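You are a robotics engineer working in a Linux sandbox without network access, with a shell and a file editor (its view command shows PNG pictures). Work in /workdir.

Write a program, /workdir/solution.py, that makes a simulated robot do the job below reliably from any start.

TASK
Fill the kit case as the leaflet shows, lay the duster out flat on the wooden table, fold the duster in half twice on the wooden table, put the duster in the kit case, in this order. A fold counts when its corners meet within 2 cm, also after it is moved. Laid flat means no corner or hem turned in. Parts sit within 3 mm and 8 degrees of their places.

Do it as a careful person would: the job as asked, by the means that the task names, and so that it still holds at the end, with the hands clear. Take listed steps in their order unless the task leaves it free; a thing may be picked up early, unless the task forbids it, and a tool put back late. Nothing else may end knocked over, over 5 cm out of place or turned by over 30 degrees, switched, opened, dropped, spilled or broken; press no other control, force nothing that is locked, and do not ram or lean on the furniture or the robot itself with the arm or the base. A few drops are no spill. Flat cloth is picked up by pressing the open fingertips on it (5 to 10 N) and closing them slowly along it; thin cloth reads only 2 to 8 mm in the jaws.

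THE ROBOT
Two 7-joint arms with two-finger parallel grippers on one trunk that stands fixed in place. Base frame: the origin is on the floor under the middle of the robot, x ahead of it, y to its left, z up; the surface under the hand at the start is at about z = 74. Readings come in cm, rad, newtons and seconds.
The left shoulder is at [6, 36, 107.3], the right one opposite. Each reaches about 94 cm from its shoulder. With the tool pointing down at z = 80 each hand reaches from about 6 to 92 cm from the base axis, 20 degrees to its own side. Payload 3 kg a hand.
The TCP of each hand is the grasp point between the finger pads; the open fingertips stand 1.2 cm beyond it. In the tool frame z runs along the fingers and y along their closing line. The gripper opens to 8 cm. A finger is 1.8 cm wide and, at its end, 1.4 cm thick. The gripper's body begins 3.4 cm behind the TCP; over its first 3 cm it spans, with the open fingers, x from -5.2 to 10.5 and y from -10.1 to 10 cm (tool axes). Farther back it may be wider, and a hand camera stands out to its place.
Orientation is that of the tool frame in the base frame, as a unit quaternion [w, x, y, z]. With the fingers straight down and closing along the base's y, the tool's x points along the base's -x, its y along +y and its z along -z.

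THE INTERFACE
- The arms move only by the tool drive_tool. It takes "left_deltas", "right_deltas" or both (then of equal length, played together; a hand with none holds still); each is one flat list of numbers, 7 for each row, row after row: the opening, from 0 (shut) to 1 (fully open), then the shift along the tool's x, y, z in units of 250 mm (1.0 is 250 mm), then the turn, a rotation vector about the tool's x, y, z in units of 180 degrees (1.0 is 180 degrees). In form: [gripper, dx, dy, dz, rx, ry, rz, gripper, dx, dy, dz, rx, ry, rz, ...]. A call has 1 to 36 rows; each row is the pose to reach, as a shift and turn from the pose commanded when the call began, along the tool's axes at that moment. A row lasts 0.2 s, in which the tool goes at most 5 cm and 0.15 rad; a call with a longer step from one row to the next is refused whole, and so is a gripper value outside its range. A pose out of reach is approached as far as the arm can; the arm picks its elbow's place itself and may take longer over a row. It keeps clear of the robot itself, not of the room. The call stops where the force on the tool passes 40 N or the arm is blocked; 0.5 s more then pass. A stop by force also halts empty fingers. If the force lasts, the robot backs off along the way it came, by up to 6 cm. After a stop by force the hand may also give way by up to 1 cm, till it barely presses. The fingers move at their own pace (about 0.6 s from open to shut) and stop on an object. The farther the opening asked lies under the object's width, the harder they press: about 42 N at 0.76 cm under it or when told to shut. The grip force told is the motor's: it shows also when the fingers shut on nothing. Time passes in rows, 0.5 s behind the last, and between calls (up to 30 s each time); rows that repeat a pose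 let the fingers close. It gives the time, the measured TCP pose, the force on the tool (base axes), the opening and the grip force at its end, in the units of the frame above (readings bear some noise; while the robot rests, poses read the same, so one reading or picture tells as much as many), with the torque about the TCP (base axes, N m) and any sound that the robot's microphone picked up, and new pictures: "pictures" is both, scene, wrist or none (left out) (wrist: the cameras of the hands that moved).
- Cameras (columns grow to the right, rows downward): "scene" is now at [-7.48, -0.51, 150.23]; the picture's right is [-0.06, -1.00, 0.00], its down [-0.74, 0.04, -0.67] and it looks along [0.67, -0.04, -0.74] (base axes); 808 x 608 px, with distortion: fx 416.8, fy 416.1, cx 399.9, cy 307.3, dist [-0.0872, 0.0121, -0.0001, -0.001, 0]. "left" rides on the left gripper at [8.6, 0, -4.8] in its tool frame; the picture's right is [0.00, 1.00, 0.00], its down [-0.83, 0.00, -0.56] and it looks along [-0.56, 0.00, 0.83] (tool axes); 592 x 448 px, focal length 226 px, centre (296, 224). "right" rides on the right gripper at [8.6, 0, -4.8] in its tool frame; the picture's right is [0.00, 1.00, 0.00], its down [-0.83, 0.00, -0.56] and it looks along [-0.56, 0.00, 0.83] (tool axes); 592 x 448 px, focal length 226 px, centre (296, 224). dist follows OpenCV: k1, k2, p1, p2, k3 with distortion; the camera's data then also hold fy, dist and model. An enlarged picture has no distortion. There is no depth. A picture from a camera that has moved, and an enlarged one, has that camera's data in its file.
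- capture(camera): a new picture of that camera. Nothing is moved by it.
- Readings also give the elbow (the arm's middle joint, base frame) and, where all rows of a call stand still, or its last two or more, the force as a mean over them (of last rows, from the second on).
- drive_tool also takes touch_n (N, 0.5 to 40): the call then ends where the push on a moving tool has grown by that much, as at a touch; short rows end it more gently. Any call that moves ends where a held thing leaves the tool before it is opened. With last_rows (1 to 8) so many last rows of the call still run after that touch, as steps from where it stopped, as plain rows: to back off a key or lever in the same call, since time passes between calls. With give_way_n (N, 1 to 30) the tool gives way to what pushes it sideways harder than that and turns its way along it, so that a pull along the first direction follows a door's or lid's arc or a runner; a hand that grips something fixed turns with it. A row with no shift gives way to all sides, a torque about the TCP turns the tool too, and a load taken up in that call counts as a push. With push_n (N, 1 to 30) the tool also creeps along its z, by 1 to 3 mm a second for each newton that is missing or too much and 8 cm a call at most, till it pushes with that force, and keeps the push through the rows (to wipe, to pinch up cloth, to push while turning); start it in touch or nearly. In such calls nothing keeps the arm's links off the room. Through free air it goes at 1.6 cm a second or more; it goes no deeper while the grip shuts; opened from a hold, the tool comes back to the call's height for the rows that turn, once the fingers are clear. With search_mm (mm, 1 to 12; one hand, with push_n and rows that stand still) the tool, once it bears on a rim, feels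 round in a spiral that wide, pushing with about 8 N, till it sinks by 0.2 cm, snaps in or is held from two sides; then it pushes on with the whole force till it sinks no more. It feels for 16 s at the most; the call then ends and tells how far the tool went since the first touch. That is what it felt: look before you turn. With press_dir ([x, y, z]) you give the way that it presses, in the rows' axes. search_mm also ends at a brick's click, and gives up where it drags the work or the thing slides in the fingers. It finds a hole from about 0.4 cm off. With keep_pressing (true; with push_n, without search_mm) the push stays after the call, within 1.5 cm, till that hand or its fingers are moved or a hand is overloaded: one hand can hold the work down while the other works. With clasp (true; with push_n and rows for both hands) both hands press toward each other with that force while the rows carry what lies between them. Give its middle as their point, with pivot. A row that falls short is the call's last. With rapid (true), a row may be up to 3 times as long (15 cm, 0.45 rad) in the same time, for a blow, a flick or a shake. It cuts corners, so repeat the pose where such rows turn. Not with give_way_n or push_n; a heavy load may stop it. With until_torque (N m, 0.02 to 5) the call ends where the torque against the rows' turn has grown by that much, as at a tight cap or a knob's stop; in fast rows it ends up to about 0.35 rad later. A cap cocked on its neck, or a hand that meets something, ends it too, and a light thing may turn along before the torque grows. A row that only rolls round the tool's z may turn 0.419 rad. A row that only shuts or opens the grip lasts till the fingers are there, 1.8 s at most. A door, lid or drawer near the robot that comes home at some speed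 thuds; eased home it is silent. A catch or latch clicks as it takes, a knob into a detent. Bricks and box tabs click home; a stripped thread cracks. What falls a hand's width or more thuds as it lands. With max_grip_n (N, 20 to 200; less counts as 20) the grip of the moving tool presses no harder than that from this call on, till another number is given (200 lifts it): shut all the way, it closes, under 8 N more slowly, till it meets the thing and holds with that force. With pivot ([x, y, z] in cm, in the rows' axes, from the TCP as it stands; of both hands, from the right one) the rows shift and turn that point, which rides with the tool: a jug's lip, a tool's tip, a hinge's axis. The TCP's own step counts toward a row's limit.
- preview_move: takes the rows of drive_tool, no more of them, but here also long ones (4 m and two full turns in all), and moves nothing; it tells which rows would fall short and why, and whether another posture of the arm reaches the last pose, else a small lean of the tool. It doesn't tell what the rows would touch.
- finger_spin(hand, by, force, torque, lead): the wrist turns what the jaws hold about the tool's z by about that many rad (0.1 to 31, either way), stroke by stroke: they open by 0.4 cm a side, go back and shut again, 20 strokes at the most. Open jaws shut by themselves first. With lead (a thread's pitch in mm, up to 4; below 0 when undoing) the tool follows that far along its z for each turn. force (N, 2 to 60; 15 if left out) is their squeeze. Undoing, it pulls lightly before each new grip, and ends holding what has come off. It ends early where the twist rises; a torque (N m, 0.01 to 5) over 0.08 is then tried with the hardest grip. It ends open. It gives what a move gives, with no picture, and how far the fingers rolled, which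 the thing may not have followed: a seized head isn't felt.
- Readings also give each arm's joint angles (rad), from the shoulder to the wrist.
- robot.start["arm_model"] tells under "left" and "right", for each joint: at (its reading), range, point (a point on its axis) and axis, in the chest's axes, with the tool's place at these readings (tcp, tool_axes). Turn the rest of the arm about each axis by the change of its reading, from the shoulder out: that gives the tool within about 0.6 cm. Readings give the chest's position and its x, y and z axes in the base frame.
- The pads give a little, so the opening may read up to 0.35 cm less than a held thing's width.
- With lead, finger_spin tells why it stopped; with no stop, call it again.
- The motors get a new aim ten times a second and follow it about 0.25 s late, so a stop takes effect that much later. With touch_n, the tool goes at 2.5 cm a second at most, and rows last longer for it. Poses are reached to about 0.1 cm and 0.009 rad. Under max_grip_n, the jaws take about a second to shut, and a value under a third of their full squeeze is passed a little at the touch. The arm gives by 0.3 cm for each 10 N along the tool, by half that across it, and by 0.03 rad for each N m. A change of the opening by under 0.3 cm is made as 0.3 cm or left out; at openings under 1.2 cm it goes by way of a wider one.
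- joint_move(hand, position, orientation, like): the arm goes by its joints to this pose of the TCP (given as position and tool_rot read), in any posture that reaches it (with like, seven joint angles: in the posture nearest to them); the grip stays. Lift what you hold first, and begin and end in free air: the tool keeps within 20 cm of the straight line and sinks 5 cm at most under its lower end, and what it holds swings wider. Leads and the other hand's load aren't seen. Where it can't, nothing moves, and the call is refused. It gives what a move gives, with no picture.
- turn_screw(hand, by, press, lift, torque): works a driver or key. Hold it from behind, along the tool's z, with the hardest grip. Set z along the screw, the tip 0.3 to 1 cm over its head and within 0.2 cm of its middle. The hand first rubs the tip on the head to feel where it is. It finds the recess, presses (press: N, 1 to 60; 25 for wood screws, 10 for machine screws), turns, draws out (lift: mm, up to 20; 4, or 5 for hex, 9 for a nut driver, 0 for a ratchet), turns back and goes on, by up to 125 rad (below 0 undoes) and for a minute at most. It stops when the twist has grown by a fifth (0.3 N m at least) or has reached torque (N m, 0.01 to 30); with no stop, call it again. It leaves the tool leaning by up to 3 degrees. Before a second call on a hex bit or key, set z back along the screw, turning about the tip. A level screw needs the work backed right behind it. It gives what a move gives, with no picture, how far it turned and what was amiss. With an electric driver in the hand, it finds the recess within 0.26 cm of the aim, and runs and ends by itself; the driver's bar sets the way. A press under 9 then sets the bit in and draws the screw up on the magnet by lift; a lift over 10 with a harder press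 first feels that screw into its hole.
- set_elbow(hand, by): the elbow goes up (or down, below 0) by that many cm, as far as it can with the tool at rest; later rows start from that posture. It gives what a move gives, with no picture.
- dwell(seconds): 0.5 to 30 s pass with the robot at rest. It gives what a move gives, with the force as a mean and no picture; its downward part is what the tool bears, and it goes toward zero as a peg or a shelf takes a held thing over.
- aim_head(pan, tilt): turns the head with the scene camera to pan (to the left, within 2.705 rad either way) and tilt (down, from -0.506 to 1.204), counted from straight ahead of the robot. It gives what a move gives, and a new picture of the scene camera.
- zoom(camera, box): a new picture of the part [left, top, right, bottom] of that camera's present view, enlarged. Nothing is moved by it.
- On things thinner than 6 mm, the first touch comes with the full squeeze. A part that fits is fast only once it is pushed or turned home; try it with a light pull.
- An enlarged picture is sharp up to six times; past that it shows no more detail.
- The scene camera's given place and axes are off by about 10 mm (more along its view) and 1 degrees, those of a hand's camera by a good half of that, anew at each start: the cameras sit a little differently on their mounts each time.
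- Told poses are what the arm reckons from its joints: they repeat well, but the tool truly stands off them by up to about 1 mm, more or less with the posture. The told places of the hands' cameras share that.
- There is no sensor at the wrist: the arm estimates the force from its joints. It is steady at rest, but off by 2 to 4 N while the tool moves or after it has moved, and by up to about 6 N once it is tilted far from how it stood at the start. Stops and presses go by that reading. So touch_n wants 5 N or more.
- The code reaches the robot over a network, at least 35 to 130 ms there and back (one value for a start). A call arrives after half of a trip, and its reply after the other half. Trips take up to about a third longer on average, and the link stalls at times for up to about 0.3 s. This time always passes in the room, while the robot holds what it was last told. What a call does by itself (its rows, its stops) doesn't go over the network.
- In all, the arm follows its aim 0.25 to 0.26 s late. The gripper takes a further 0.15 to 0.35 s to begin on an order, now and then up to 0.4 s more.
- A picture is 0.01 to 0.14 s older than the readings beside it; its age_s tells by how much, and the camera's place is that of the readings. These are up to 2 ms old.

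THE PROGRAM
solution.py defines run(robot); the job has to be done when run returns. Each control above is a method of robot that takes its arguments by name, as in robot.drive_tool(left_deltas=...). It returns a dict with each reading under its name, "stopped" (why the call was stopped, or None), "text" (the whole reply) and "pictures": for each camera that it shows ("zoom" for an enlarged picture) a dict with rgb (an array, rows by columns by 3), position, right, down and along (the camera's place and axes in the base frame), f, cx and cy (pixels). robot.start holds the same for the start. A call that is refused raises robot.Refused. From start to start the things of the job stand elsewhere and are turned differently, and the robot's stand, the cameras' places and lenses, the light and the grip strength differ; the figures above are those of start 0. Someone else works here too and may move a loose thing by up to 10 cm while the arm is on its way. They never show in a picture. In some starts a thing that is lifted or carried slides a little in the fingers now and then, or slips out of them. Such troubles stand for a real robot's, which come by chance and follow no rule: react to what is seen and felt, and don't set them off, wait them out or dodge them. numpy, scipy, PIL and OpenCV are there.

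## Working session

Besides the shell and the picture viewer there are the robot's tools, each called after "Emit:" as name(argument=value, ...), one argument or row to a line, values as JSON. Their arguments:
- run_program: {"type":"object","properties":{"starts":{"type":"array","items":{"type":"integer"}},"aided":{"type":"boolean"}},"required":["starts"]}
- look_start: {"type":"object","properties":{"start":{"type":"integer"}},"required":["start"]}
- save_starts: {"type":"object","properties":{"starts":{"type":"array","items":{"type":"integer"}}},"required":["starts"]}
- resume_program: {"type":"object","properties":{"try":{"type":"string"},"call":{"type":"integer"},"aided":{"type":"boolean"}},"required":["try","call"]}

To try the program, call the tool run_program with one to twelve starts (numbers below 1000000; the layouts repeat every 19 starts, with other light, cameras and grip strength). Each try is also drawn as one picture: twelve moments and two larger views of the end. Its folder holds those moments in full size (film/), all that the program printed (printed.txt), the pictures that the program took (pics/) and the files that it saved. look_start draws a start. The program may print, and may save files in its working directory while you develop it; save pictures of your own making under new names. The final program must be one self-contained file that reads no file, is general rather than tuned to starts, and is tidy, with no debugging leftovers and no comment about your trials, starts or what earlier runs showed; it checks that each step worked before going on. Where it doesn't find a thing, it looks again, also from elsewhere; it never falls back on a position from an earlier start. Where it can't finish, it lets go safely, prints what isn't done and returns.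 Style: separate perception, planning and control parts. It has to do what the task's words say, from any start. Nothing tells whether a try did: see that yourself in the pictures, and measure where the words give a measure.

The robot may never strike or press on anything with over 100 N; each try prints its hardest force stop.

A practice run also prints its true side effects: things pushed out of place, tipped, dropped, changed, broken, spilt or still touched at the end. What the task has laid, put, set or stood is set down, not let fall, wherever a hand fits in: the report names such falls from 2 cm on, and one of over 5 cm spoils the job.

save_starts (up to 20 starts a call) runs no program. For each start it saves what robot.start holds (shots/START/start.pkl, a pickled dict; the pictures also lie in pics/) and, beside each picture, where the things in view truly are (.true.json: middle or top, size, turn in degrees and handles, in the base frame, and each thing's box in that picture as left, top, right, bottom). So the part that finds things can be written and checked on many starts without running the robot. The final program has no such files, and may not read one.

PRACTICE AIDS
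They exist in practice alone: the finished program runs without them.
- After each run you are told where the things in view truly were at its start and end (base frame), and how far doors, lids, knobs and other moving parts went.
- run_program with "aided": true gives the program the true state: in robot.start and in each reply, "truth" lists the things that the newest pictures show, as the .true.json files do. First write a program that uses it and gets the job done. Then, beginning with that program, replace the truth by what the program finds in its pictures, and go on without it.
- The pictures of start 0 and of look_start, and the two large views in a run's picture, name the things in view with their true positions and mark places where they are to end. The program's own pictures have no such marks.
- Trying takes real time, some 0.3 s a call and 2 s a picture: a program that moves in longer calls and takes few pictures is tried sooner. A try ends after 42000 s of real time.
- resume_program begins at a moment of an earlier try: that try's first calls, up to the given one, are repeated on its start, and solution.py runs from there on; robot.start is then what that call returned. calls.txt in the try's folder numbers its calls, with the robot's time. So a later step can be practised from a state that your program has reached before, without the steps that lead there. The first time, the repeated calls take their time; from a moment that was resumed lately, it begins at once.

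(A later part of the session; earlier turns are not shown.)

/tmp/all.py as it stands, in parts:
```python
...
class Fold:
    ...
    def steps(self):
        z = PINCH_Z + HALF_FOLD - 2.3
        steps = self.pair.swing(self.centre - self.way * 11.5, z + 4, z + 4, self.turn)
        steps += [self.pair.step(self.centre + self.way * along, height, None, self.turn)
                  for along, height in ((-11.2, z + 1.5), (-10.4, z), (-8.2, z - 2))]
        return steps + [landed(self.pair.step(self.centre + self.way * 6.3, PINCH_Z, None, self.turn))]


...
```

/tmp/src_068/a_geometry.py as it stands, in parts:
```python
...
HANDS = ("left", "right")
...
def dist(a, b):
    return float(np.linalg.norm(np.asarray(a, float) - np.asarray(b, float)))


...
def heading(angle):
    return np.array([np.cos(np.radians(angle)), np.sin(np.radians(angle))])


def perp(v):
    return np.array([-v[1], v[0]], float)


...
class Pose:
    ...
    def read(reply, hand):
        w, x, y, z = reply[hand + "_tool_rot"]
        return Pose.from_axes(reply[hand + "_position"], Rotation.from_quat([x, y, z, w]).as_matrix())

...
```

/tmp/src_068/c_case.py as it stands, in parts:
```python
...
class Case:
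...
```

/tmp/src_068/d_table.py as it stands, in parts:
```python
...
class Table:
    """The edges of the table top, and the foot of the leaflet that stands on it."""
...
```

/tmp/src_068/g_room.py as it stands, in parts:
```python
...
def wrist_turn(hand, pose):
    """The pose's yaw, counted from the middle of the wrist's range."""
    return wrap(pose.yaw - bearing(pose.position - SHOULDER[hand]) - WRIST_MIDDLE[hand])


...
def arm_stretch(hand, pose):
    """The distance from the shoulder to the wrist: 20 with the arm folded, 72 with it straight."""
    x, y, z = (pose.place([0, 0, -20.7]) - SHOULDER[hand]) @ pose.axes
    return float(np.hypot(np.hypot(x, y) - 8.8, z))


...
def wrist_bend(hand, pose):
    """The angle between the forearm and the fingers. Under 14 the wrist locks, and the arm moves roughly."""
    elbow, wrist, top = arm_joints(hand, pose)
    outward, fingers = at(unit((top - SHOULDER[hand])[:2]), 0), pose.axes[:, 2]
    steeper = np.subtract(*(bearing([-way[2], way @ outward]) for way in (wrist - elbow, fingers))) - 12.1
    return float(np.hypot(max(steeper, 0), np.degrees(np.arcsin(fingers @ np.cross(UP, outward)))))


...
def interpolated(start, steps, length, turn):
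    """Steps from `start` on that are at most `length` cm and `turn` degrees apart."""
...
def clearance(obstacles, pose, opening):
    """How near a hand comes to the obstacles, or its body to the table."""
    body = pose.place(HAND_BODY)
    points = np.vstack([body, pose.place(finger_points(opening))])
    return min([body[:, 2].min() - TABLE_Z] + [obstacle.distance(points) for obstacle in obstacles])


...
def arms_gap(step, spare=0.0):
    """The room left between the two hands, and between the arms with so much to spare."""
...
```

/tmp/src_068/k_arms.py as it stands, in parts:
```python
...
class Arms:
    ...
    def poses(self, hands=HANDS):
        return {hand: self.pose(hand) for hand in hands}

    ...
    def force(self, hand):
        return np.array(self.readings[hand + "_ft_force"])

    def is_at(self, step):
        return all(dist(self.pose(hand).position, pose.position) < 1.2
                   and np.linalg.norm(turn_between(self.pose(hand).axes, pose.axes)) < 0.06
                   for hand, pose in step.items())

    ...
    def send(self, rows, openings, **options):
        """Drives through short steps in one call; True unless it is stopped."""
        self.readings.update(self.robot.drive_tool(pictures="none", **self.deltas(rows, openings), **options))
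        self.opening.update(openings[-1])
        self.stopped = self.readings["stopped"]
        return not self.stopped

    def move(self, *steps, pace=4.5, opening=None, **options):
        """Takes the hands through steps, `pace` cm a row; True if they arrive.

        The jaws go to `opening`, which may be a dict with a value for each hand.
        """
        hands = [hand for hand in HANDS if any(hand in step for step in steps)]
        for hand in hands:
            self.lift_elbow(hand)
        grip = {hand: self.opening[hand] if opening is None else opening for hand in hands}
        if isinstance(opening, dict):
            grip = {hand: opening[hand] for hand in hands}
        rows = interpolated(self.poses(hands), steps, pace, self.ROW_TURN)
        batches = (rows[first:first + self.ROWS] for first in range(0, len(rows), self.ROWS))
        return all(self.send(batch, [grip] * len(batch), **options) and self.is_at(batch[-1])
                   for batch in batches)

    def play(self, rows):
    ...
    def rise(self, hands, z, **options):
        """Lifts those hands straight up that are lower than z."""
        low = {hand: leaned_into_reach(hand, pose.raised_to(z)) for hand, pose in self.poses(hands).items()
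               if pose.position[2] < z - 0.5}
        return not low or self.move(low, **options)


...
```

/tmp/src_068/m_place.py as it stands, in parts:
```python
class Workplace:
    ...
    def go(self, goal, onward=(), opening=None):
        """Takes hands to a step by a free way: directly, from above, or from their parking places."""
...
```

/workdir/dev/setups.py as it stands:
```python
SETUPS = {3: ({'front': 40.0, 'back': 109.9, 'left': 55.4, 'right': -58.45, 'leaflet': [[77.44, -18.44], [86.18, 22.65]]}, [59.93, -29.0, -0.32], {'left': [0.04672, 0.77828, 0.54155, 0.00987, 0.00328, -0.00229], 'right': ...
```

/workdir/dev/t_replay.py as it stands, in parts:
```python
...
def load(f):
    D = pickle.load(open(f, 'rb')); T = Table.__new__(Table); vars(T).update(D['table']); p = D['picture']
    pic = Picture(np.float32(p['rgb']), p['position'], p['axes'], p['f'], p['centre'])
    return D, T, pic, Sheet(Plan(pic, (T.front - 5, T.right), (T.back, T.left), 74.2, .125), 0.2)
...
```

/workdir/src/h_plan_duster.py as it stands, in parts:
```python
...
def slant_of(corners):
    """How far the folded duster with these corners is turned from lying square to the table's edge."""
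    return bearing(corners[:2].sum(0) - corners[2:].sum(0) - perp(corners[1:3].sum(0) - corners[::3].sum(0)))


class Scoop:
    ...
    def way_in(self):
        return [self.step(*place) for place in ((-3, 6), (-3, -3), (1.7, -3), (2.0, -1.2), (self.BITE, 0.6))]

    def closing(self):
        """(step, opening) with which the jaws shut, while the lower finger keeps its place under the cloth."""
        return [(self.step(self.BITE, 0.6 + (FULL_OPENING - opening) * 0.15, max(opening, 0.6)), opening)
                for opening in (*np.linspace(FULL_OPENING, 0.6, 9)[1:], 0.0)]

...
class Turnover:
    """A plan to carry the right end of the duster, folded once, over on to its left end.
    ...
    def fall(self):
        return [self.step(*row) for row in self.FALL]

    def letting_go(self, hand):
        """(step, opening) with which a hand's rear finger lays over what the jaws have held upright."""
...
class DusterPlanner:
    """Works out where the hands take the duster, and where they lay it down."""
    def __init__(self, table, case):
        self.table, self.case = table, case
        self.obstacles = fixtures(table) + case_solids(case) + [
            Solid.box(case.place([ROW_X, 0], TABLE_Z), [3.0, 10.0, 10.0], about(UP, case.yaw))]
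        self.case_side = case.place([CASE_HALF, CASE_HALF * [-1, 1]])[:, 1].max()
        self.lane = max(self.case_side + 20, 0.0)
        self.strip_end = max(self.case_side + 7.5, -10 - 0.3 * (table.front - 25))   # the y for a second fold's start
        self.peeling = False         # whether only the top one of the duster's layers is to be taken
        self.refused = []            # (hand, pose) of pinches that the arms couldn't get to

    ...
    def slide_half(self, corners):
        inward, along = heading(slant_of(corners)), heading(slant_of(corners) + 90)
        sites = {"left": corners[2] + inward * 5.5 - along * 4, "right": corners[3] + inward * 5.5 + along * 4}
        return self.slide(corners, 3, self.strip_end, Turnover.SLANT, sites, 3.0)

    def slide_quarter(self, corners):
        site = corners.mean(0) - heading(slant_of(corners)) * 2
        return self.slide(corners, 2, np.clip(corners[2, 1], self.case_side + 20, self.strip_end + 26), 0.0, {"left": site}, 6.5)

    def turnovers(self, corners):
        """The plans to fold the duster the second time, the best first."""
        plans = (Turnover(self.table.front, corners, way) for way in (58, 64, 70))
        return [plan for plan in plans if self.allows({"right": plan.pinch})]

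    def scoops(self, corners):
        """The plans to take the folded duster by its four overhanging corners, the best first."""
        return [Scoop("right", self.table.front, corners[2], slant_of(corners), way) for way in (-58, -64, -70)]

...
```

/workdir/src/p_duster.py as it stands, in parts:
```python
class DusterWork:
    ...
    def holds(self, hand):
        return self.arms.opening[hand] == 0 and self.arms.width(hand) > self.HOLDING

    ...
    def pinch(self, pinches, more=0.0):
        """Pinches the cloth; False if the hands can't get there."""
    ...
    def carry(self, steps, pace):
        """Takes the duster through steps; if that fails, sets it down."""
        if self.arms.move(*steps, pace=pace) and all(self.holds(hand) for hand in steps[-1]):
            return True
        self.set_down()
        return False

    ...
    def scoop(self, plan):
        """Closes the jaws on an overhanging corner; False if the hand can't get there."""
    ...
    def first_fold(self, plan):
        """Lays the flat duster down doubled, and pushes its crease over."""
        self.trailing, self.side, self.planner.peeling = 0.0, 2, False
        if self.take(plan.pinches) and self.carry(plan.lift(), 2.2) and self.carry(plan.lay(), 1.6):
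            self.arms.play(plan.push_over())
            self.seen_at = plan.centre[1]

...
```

```bash
cd /workdir && python3 dev/seq.py 067 | cut -c1-420; echo; python3 dev/seq.py 066 | cut -c1-330
```

```text
0: 218 D327 t413 a308 a297 D405 t463 a929 t983 s1091/2.0 s1100/2.0 CF a259 D319 t453 a847 a914 t914 a925 a985 s1041 s1046 a877
1: 212 D299 t567 D322 t703 a850 t849 a939 a985 s1075/1.3 s1071/1.2 a957 CF a247 D427 t444 a965 a1025 s1086/0.7 F552@809 L54 (0.37,0.44) G296 {ta 4.1}
2: 223 D328 t436 a420 t743 a838 a967 t832 t638 t682 D481 t592 a730 t773 NP a773 a924 a856 a967 a989 s1095/0.3 F556@935 L45 (0.44,0.31) G303 {ta 3.5}
3: 222 D479 t451 a431 a672 a666 a785 a793 t675 a839 t843 a782 a900 t943 a892 t623 a995 s1099/0.3 F557@809 L36 (0.52,0.38) G287 {ta 12.5} S282 S279 sc0.36 S199
4: 243 D330 t537 a867 a911 NP a918 a797 a881 t933 t695 t801 D329 t470 t768 a970 t905 a1018 s1018 a923 a898 NP a897 a919
5: 201 D515 t358 a725 a1031 s1088/0.4 F558@271 L54 (0.36,0.27) G285 {ta 1.3} S273 sc0.42 S279 {tr 1.5} D187 D304 t384 a360 t425 t431 D325 t420 a480 a479 D387
6: 236 D454 t440 a863 NP a863 a779 a785 D405 t575 a810 a995 s1091/0.4 F555@503 L45 (0.42,0.38) G280 {ta 1.3} S273 sc0.42 S271 {tr 1.3} D370 t211 D380 t325 a366 t360 D315
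7: 252 D377 t398 a1024 s1095/0.5 F560@237 L54 (0.4,0.33) G303 {ta 3.9} D489 t490 a654 a583 NP a510 D317 t408 a975 s1077/0.8 s1084/0.9 a943 a908 a820 a814
8: 245 D363 t690 a1039 s1073/1.3 s1059/2.0 a944 NP a944 a903 NP a879 NP a878 t1036 a1053 s1105/0.3 F534@512 L54 (0.38,0.67) G291 {ta 5.8} D337 t489 a868 a1029 s1096/0.8 s1104/0.4 F555@825 L45 (0.45,1.25) (0.38) G309 {ta 4.4}
9: 224 D450 t303 a358 a346 D428 t447 D463 t550 a910 a991 s1073/1.0 s1084/1.0 a948 a933 a887 NP a885 a902 NP a902 a891 CF a242 D322 t634 a999
10: 231 D367 t416 a735 t829 a867 NP a867 NP t867 D385 t510 a767 a1039 s1097/0.3 F556@511 L36 (0.4,0.32) G331 {ta 5.2} D313 t355 a568 a543 a510 t567 D289 t359
15: 235 D386 t451 t630 D368 t371 a688 t789 a822 a796 a801 D431 t497 NP a497 a796 a893 NP a893 a909 t943 a918 CF a431

1: 212 D349 t673 a917 t948 a980 s1047 s1051 t982 s1032 s1048 t981 s1032 s1047 t986 s1039 s1046 t987 s1031 s1048 t992 s1035 s1054
2: 223 D261 t365 a450 a537 t803 a211 D289 t423 D328 t375 t881 a1031 s1097/0.3 F545@671 L0 (0.48,0.37) G317
3: 222 D478 t568 a951 a924 t1010 s1092/0.7 F560@329 L45 (0.4,0.34) G281 D412 t440 t474 t462 a857 t962 t942 NP a942 a993
4: 243 D481 t411 a702 t1003 s1062/1.0 s1083/0.5 F561@288 L45 (0.41,0.35) G287 D304 t341 t334 D284 t370 a553 t630 t683 t687 a654
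5: 201 D488 t478 a1065/1.0 s1106/0.3 F558@238 L0 (0.36,0.34) G296 D399 t669 a1055 s1095/0.4 F558@483 L0 (0.4,0.29) G279 S242 S242 D368 t436 t480 t462 a684
6: 236 D435 t510 a675 t945 a955 t942 a1062/1.1 s1109/0.2 F556@430 L0 (0.38,0.35) G282 S276 S275 D346 t375 a515 a512 t699
8: 244 D404 t435 a759 t747 a888 a844 t921 a1016 s1078/1.2 s1094/1.2 t977 s1072/1.5 s1092/1.5 t910 t829 a901 D366
11: 242 D429 t397 t494 a951 t1056/1.2 s1106/0.2 F561@353 L0 (0.53,0.38) G279 S284 S284
12: 228 D409 t393 t483 t690 a792 t721 a1035 s1099/0.4 F555@432 L0 (0.44,0.48) G289 D372 t508 a1000 s1092/0.3 F583@683
13: 217 D455 t519 a850 t863 a1030 s1103/0.4 F554@333 L0 (0.43,0.4) G291 D271 t369 a485 t977 s1060/1.8 s1070/1.4 a1001 s1077/0.8 F552@751 L45 (0.43,0.4) G274 S266 S276
15: 235 D346 t361 t409 a887 a1025 s1100/0.5 F552@346 L45 (1.19,0.35) G338 D457 t437 t454 D398 t480 D379 t289 CF a140
17: 222 D397 t313 t492 a846 a1062/1.4 s1105/1.2 s1107/1.2 a989 s1089/1.0 F555@446 L45 (0.39,0.34) G308 D358 t372 t374 D305 t505 t683
```

```bash
cd /workdir && ls runs/066_start5 | grep -vE "^top_|^look" ; ls old /tmp | head -40; python3 - <<'EOF'
def sub(path, old, new, count=1):
    s = open(path).read(); assert old in s, (path, old[:60]); open(path, 'w').write(s.replace(old, new, count))
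sub('src/k_arms.py', '''        batches = (rows[first:first + self.ROWS] for first in range(0, len(rows), self.ROWS))
        return all(self.send(batch, [grip] * len(batch), **options) and self.is_at(batch[-1])
                   for batch in batches)
''', '''        return all(self.follow(rows[first:first + self.ROWS], grip, options) for first in range(0, len(rows), self.ROWS))

    def follow(self, rows, grip, options):
        """Drives through short steps, and takes them up once more where an arm that touches nothing balks."""
        if not self.send(rows, [grip] * len(rows), **options):
            if "blocked" not in self.stopped or any(np.linalg.norm(self.force(hand)) > 10 for hand in grip):
                return False
            now = self.poses(grip)
            reached = np.argmin([sum(dist(row[hand].position, now[hand].position) for hand in grip) for row in rows])
            rest = interpolated(now, rows[reached:], 4.5, self.ROW_TURN)[:self.ROWS]
            if not self.send(rest, [grip] * len(rest), **options):
                return False
        return self.is_at(rows[-1])
''')
sub('src/p_duster.py', '''        if self.arms.move(*steps, pace=pace) and all(self.holds(hand) for hand in steps[-1]):
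            return True
''', '''        if all(map(self.holds, steps[0])) and self.arms.move(*steps, pace=pace) and all(map(self.holds, steps[-1])):
            return True
''')
EOF
cat > dev/t_cl3.py <<'EOF'
import glob, pickle
for f in sorted(glob.glob('/workdir/src/*.py')): exec(open(f).read())
np.set_printoptions(precision=1, suppress=True, linewidth=200)
seen = {}
for f in sorted(glob.glob('runs/06[5-8]_*/look01.pkl')):
    D = pickle.load(open(f, 'rb'))
    if 'case' in D: seen[int(f.split('start')[1].split('/')[0]) % 19] = (D['table'], D['case'])
exec(open('dev/setups.py').read())
for k, v in SETUPS.items(): seen.setdefault(k, v[:2])
for k, (table, case) in sorted(seen.items()):
    T = Table.__new__(Table); vars(T).update(table); T.leaflet = np.array(T.leaflet); P = DusterPlanner(T, Case(*case)); F = T.front
    sq = np.array([[F + 35.5, P.lane - 16.6], [F + 35.5, P.lane + 16.6], [F + 2.2, P.lane + 16.6], [F + 2.2, P.lane - 16.6]])
    f1 = P.first_fold(sq, 0)
    if not f1: print(k, F, 'NO FOLD 1'); continue
    c = f1.centre; strip = c + np.array([[8.3, -16.6], [8.3, 16.6], [-8.3, 16.6], [-8.3, -16.6]])
    sl = P.slide_half(strip); v = heading(-11); u = perp(v); C = np.array([F - 2.8, P.strip_end])
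    corners = np.array([C + v * 16.6, C + v * 16.6 + u * 33.3, C + u * 33.3, C]); plans = P.turnovers(corners)
    if not plans: print(k, F, 'NO TURNOVER'); continue
    t = plans[0]; steps = t.rise() + t.fall(); go = [s for h in HANDS for s, _ in t.letting_go(h)]
    square = np.array([C + v * 16.6 + u * 16.6, corners[1], corners[2], C + u * 16.6]); s2 = P.slide_quarter(square)
    y = np.clip(square[2, 1], P.case_side + 20, P.strip_end + 26); sc = P.scoops(np.array([[F + 13.8, y - 16.6], [F + 13.8, y], [F - 2.8, y], [F - 2.8, y - 16.6]]))[0]
    print(k, 'F', round(F), 'side', round(P.case_side, 1), 'c', c - [F, 0], 'end', round(P.strip_end, 1), 'slide', bool(sl), round(slant_of(corners), 1), 'scoop str', round(arm_stretch('left', t.scoop.way_in()[1]['left'])), 'gap', round(min(map(arms_gap, steps))), 'bend', round(min(wrist_bend(h, p) for s in steps for h, p in s.items())),
          'str', [round(f(arm_stretch(h, p) for s in steps + go for h, p in s.items()), 1) for f in (min, max)], 'lean', round(steps[-1]['right'].angles[1]), 'clear', round(min(clearance(P.obstacles, p, 3) for s in steps + go for p in s.values()), 1), 'slide2', s2 and s2[1]['left'][:2], 'str', round(arm_stretch('right', sc.way_in()[1]['right'])))
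EOF
python3 dev/t_cl3.py
```

```text
calls.txt
film
film.png
log.txt
pics
printed.txt
solution.py
z_02_001_hang.jpg
z_02_002_shaken6.jpg
z_03_003_hang.jpg
z_03_004_shaken3.jpg
z_06_005_pinl.jpg
z_06_006_pinr.jpg
z_06_007_f2hang.jpg
z_06_008_laidl.jpg
z_06_009_laidr.jpg
z_08_010_hang.jpg
z_08_011_shaken3.jpg
z_09_012_hang.jpg
z_09_013_shaken6.jpg
z_12_014_pinl.jpg
z_12_015_pinr.jpg
z_12_016_f2hang.jpg
z_12_017_laidl.jpg
z_12_018_laidr.jpg
z_16_019_hang.jpg
z_16_020_shaken3.jpg
z_17_021_hang.jpg
z_17_022_shaken3.jpg
z_18_023_hang.jpg
z_18_024_shaken6.jpg
z_19_025_hang.jpg
z_19_026_shaken3.jpg
/tmp:
R.pkl
__pycache__
a.txt
all.py
bash_jobs.1000
bash_tool_3d44770e-e6fa-4ebc-ac09-d4046b103f93
cl.py
ed.py
kit.txt
o.txt
pl.py
sheets.pkl
src_067
src_068
t.py
t1.py
trans.pkl

old:
src_ctx2
src_ctx6
0 F 35 side -23.2 c [14.   3.7] end -13.0 slide True -11.0 scoop str 58 gap 6 bend 16 str [24.4, 63.5] lean -19 clear 1.6 slide2 [-4.6 -5.6] str 58
1 F 35 side -33.1 c [14.   3.6] end -13.1 slide True -11.0 scoop str 59 gap 6 bend 17 str [24.7, 63.6] lean -19 clear 1.6 slide2 [-4.6 -5.6] str 58
2 F 30 side -28.1 c [14.   5.1] end -11.5 slide True -11.0 scoop str 56 gap 6 bend 14 str [19.6, 61.1] lean -19 clear 1.6 slide2 [-4.6 -5.6] str 58
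3 F 40 side -18.2 c [14.   5.9] end -10.7 slide True -11.0 scoop str 58 gap 5 bend 20 str [28.8, 68.7] lean -19 clear 1.6 slide2 [-4.6 -5.6] str 62
4 F 30 side -28.2 c [14.   5.1] end -11.5 slide True -11.0 scoop str 56 gap 6 bend 14 str [19.6, 61.1] lean -19 clear 1.6 slide2 [-4.6 -5.6] str 58
5 F 30 side -38.1 c [14.   5.1] end -11.5 slide True -11.0 scoop str 56 gap 6 bend 14 str [19.6, 61.1] lean -19 clear 1.6 slide2 [-4.6 -5.6] str 58
6 F 40 side -18.2 c [14.  6.] end -10.7 slide True -11.0 scoop str 58 gap 5 bend 20 str [28.8, 68.7] lean -19 clear 1.6 slide2 [-4.6 -5.6] str 62
7 F 45 side -23.1 c [14.  1.] end -15.6 slide True -11.0 scoop str 65 gap 3 bend 21 str [34.7, 68.9] lean -18 clear 1.6 slide2 [-4.6 -5.6] str 60
8 F 30 side -18.1 c [14.  6.] end -10.6 slide True -11.0 scoop str 55 gap 6 bend 14 str [19.4, 61.8] lean -19 clear 1.6 slide2 [-4.6 -5.6] str 59
9 F 40 side -23.0 c [14.   2.1] end -14.5 slide True -11.0 scoop str 62 gap 5 bend 19 str [29.6, 66.3] lean -19 clear 1.6 slide2 [-4.6 -5.6] str 59
10 F 35 side -23.2 c [14.   3.6] end -13.1 slide True -11.0 scoop str 59 gap 6 bend 17 str [24.7, 63.6] lean -19 clear 1.6 slide2 [-4.6 -5.6] str 58
11 F 35 side -28.2 c [14.   3.6] end -13.1 slide True -11.0 scoop str 59 gap 6 bend 17 str [24.7, 63.6] lean -19 clear 1.6 slide2 [-4.6 -5.6] str 58
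12 F 30 side -28.0 c [14.   5.1] end -11.5 slide True -11.0 scoop str 56 gap 6 bend 14 str [19.6, 61.1] lean -19 clear 1.6 slide2 [-4.6 -5.6] str 58
13 F 30 side -37.9 c [14.   5.1] end -11.5 slide True -11.0 scoop str 56 gap 6 bend 14 str [19.6, 61.1] lean -19 clear 1.6 slide2 [-4.6 -5.6] str 58
15 F 25 side -23.1 c [14.   6.6] end -10.0 slide True -11.0 scoop str 53 gap 6 bend 13 str [14.7, 59.0] lean -19 clear 1.6 slide2 [-4.6 -5.6] str 59
17 F 25 side -33.1 c [14.   6.6] end -10.0 slide True -11.0 scoop str 53 gap 6 bend 13 str [14.7, 59.0] lean -19 clear 1.6 slide2 [-4.6 -5.6] str 59
```

```bash
cd /workdir && python3 - <<'EOF'
def sub(path, old, new, count=1):
    s = open(path).read(); assert old in s, (path, old[:60]); open(path, 'w').write(s.replace(old, new, count))
sub('src/h_plan_duster.py', "max(self.case_side + 7.5, -10 - 0.3 * (table.front - 25))", "max(self.case_side + 7.5, table.front / 5 - 25)")
EOF
cat > dev/t_cl4.py <<'EOF'
import glob, pickle
for f in sorted(glob.glob('/workdir/src/*.py')): exec(open(f).read())
for F, end in ((25, -15.6), (25, -20), (30, -10.6), (30, -19), (35, -15.6)):
  for slant in (-11, -16, -21):
    v = heading(slant); u = perp(v); C = np.array([F - 2.8, end])
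    t = Turnover(F, np.array([C + v * 16.6, C + v * 16.6 + u * 33.3, C + u * 33.3, C]), 58); steps = t.rise() + t.fall(); go = [s['left'] for s, _ in t.letting_go('left')]
    print(F, end, slant, 'gap', round(min(map(arms_gap, steps))), 'bend', [round(wrist_bend('left', s['left'])) for s in steps[3:]], 'str', [round(arm_stretch('left', p)) for p in [s['left'] for s in steps[3:]] + [go[4], go[-1]]], 'turn', round(wrist_turn('left', go[4])), 'pinch', round(arm_stretch('right', t.pinch.pose)), round(wrist_bend('right', t.pinch.pose)), 'gap0', round(arms_gap({'left': t.scoop.closing()[-1][0]['left'], 'right': t.pinch.pose})))
EOF
python3 dev/t_cl4.py; grep -h "^   #" runs/06[678]_start{15,17}/log.txt 2>/dev/null | grep -oE "\(row [0-9]+: [^;]*;" | sed 's/[0-9]\+/N/' | sort | uniq -c
```

```text
25 -15.6 -11 gap 6 bend [25, 18, 11, 17, 18, 19] str [31, 28, 24, 21, 21, 21, 19, 17] turn 98 pinch 35 24 gap0 5
25 -15.6 -16 gap 6 bend [24, 19, 13, 19, 20, 21] str [31, 29, 26, 23, 23, 23, 22, 19] turn 90 pinch 34 23 gap0 6
25 -15.6 -21 gap 6 bend [24, 20, 16, 21, 22, 22] str [32, 30, 28, 25, 25, 25, 24, 23] turn 84 pinch 33 22 gap0 5
25 -20 -11 gap 6 bend [27, 19, 11, 15, 16, 16] str [34, 32, 27, 24, 23, 23, 21, 19] turn 104 pinch 33 23 gap0 5
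25 -20 -16 gap 6 bend [26, 20, 13, 18, 18, 19] str [35, 33, 29, 26, 25, 25, 24, 21] turn 96 pinch 32 22 gap0 5
25 -20 -21 gap 6 bend [26, 21, 16, 19, 20, 21] str [36, 34, 31, 28, 27, 28, 26, 24] turn 90 pinch 31 21 gap0 5
30 -10.6 -11 gap 6 bend [23, 18, 14, 20, 22, 22] str [29, 27, 24, 22, 22, 22, 21, 19] turn 84 pinch 41 30 gap0 6
30 -10.6 -16 gap 6 bend [22, 19, 17, 22, 23, 23] str [30, 28, 26, 25, 25, 25, 24, 23] turn 78 pinch 40 29 gap0 6
30 -10.6 -21 gap 6 bend [22, 20, 19, 22, 24, 24] str [30, 30, 28, 27, 27, 28, 27, 26] turn 73 pinch 39 27 gap0 5
30 -19 -11 gap 6 bend [27, 21, 13, 17, 18, 18] str [36, 33, 30, 26, 26, 26, 24, 22] turn 97 pinch 38 28 gap0 5
30 -19 -16 gap 6 bend [26, 22, 16, 19, 20, 20] str [36, 35, 32, 29, 28, 28, 27, 25] turn 90 pinch 37 27 gap0 5
30 -19 -21 gap 6 bend [26, 23, 19, 20, 22, 22] str [37, 36, 34, 31, 31, 31, 30, 28] turn 84 pinch 36 26 gap0 5
35 -15.6 -11 gap 6 bend [26, 21, 16, 20, 21, 21] str [36, 34, 31, 28, 28, 28, 27, 25] turn 88 pinch 43 33 gap0 5
35 -15.6 -16 gap 6 bend [25, 23, 19, 21, 22, 22] str [37, 36, 33, 31, 31, 31, 30, 28] turn 82 pinch 43 32 gap0 5
35 -15.6 -21 gap 6 bend [25, 24, 22, 22, 23, 23] str [37, 37, 35, 33, 33, 33, 33, 32] turn 77 pinch 42 31 gap0 4
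      1 (row N: the arm would meet the other arm;
```

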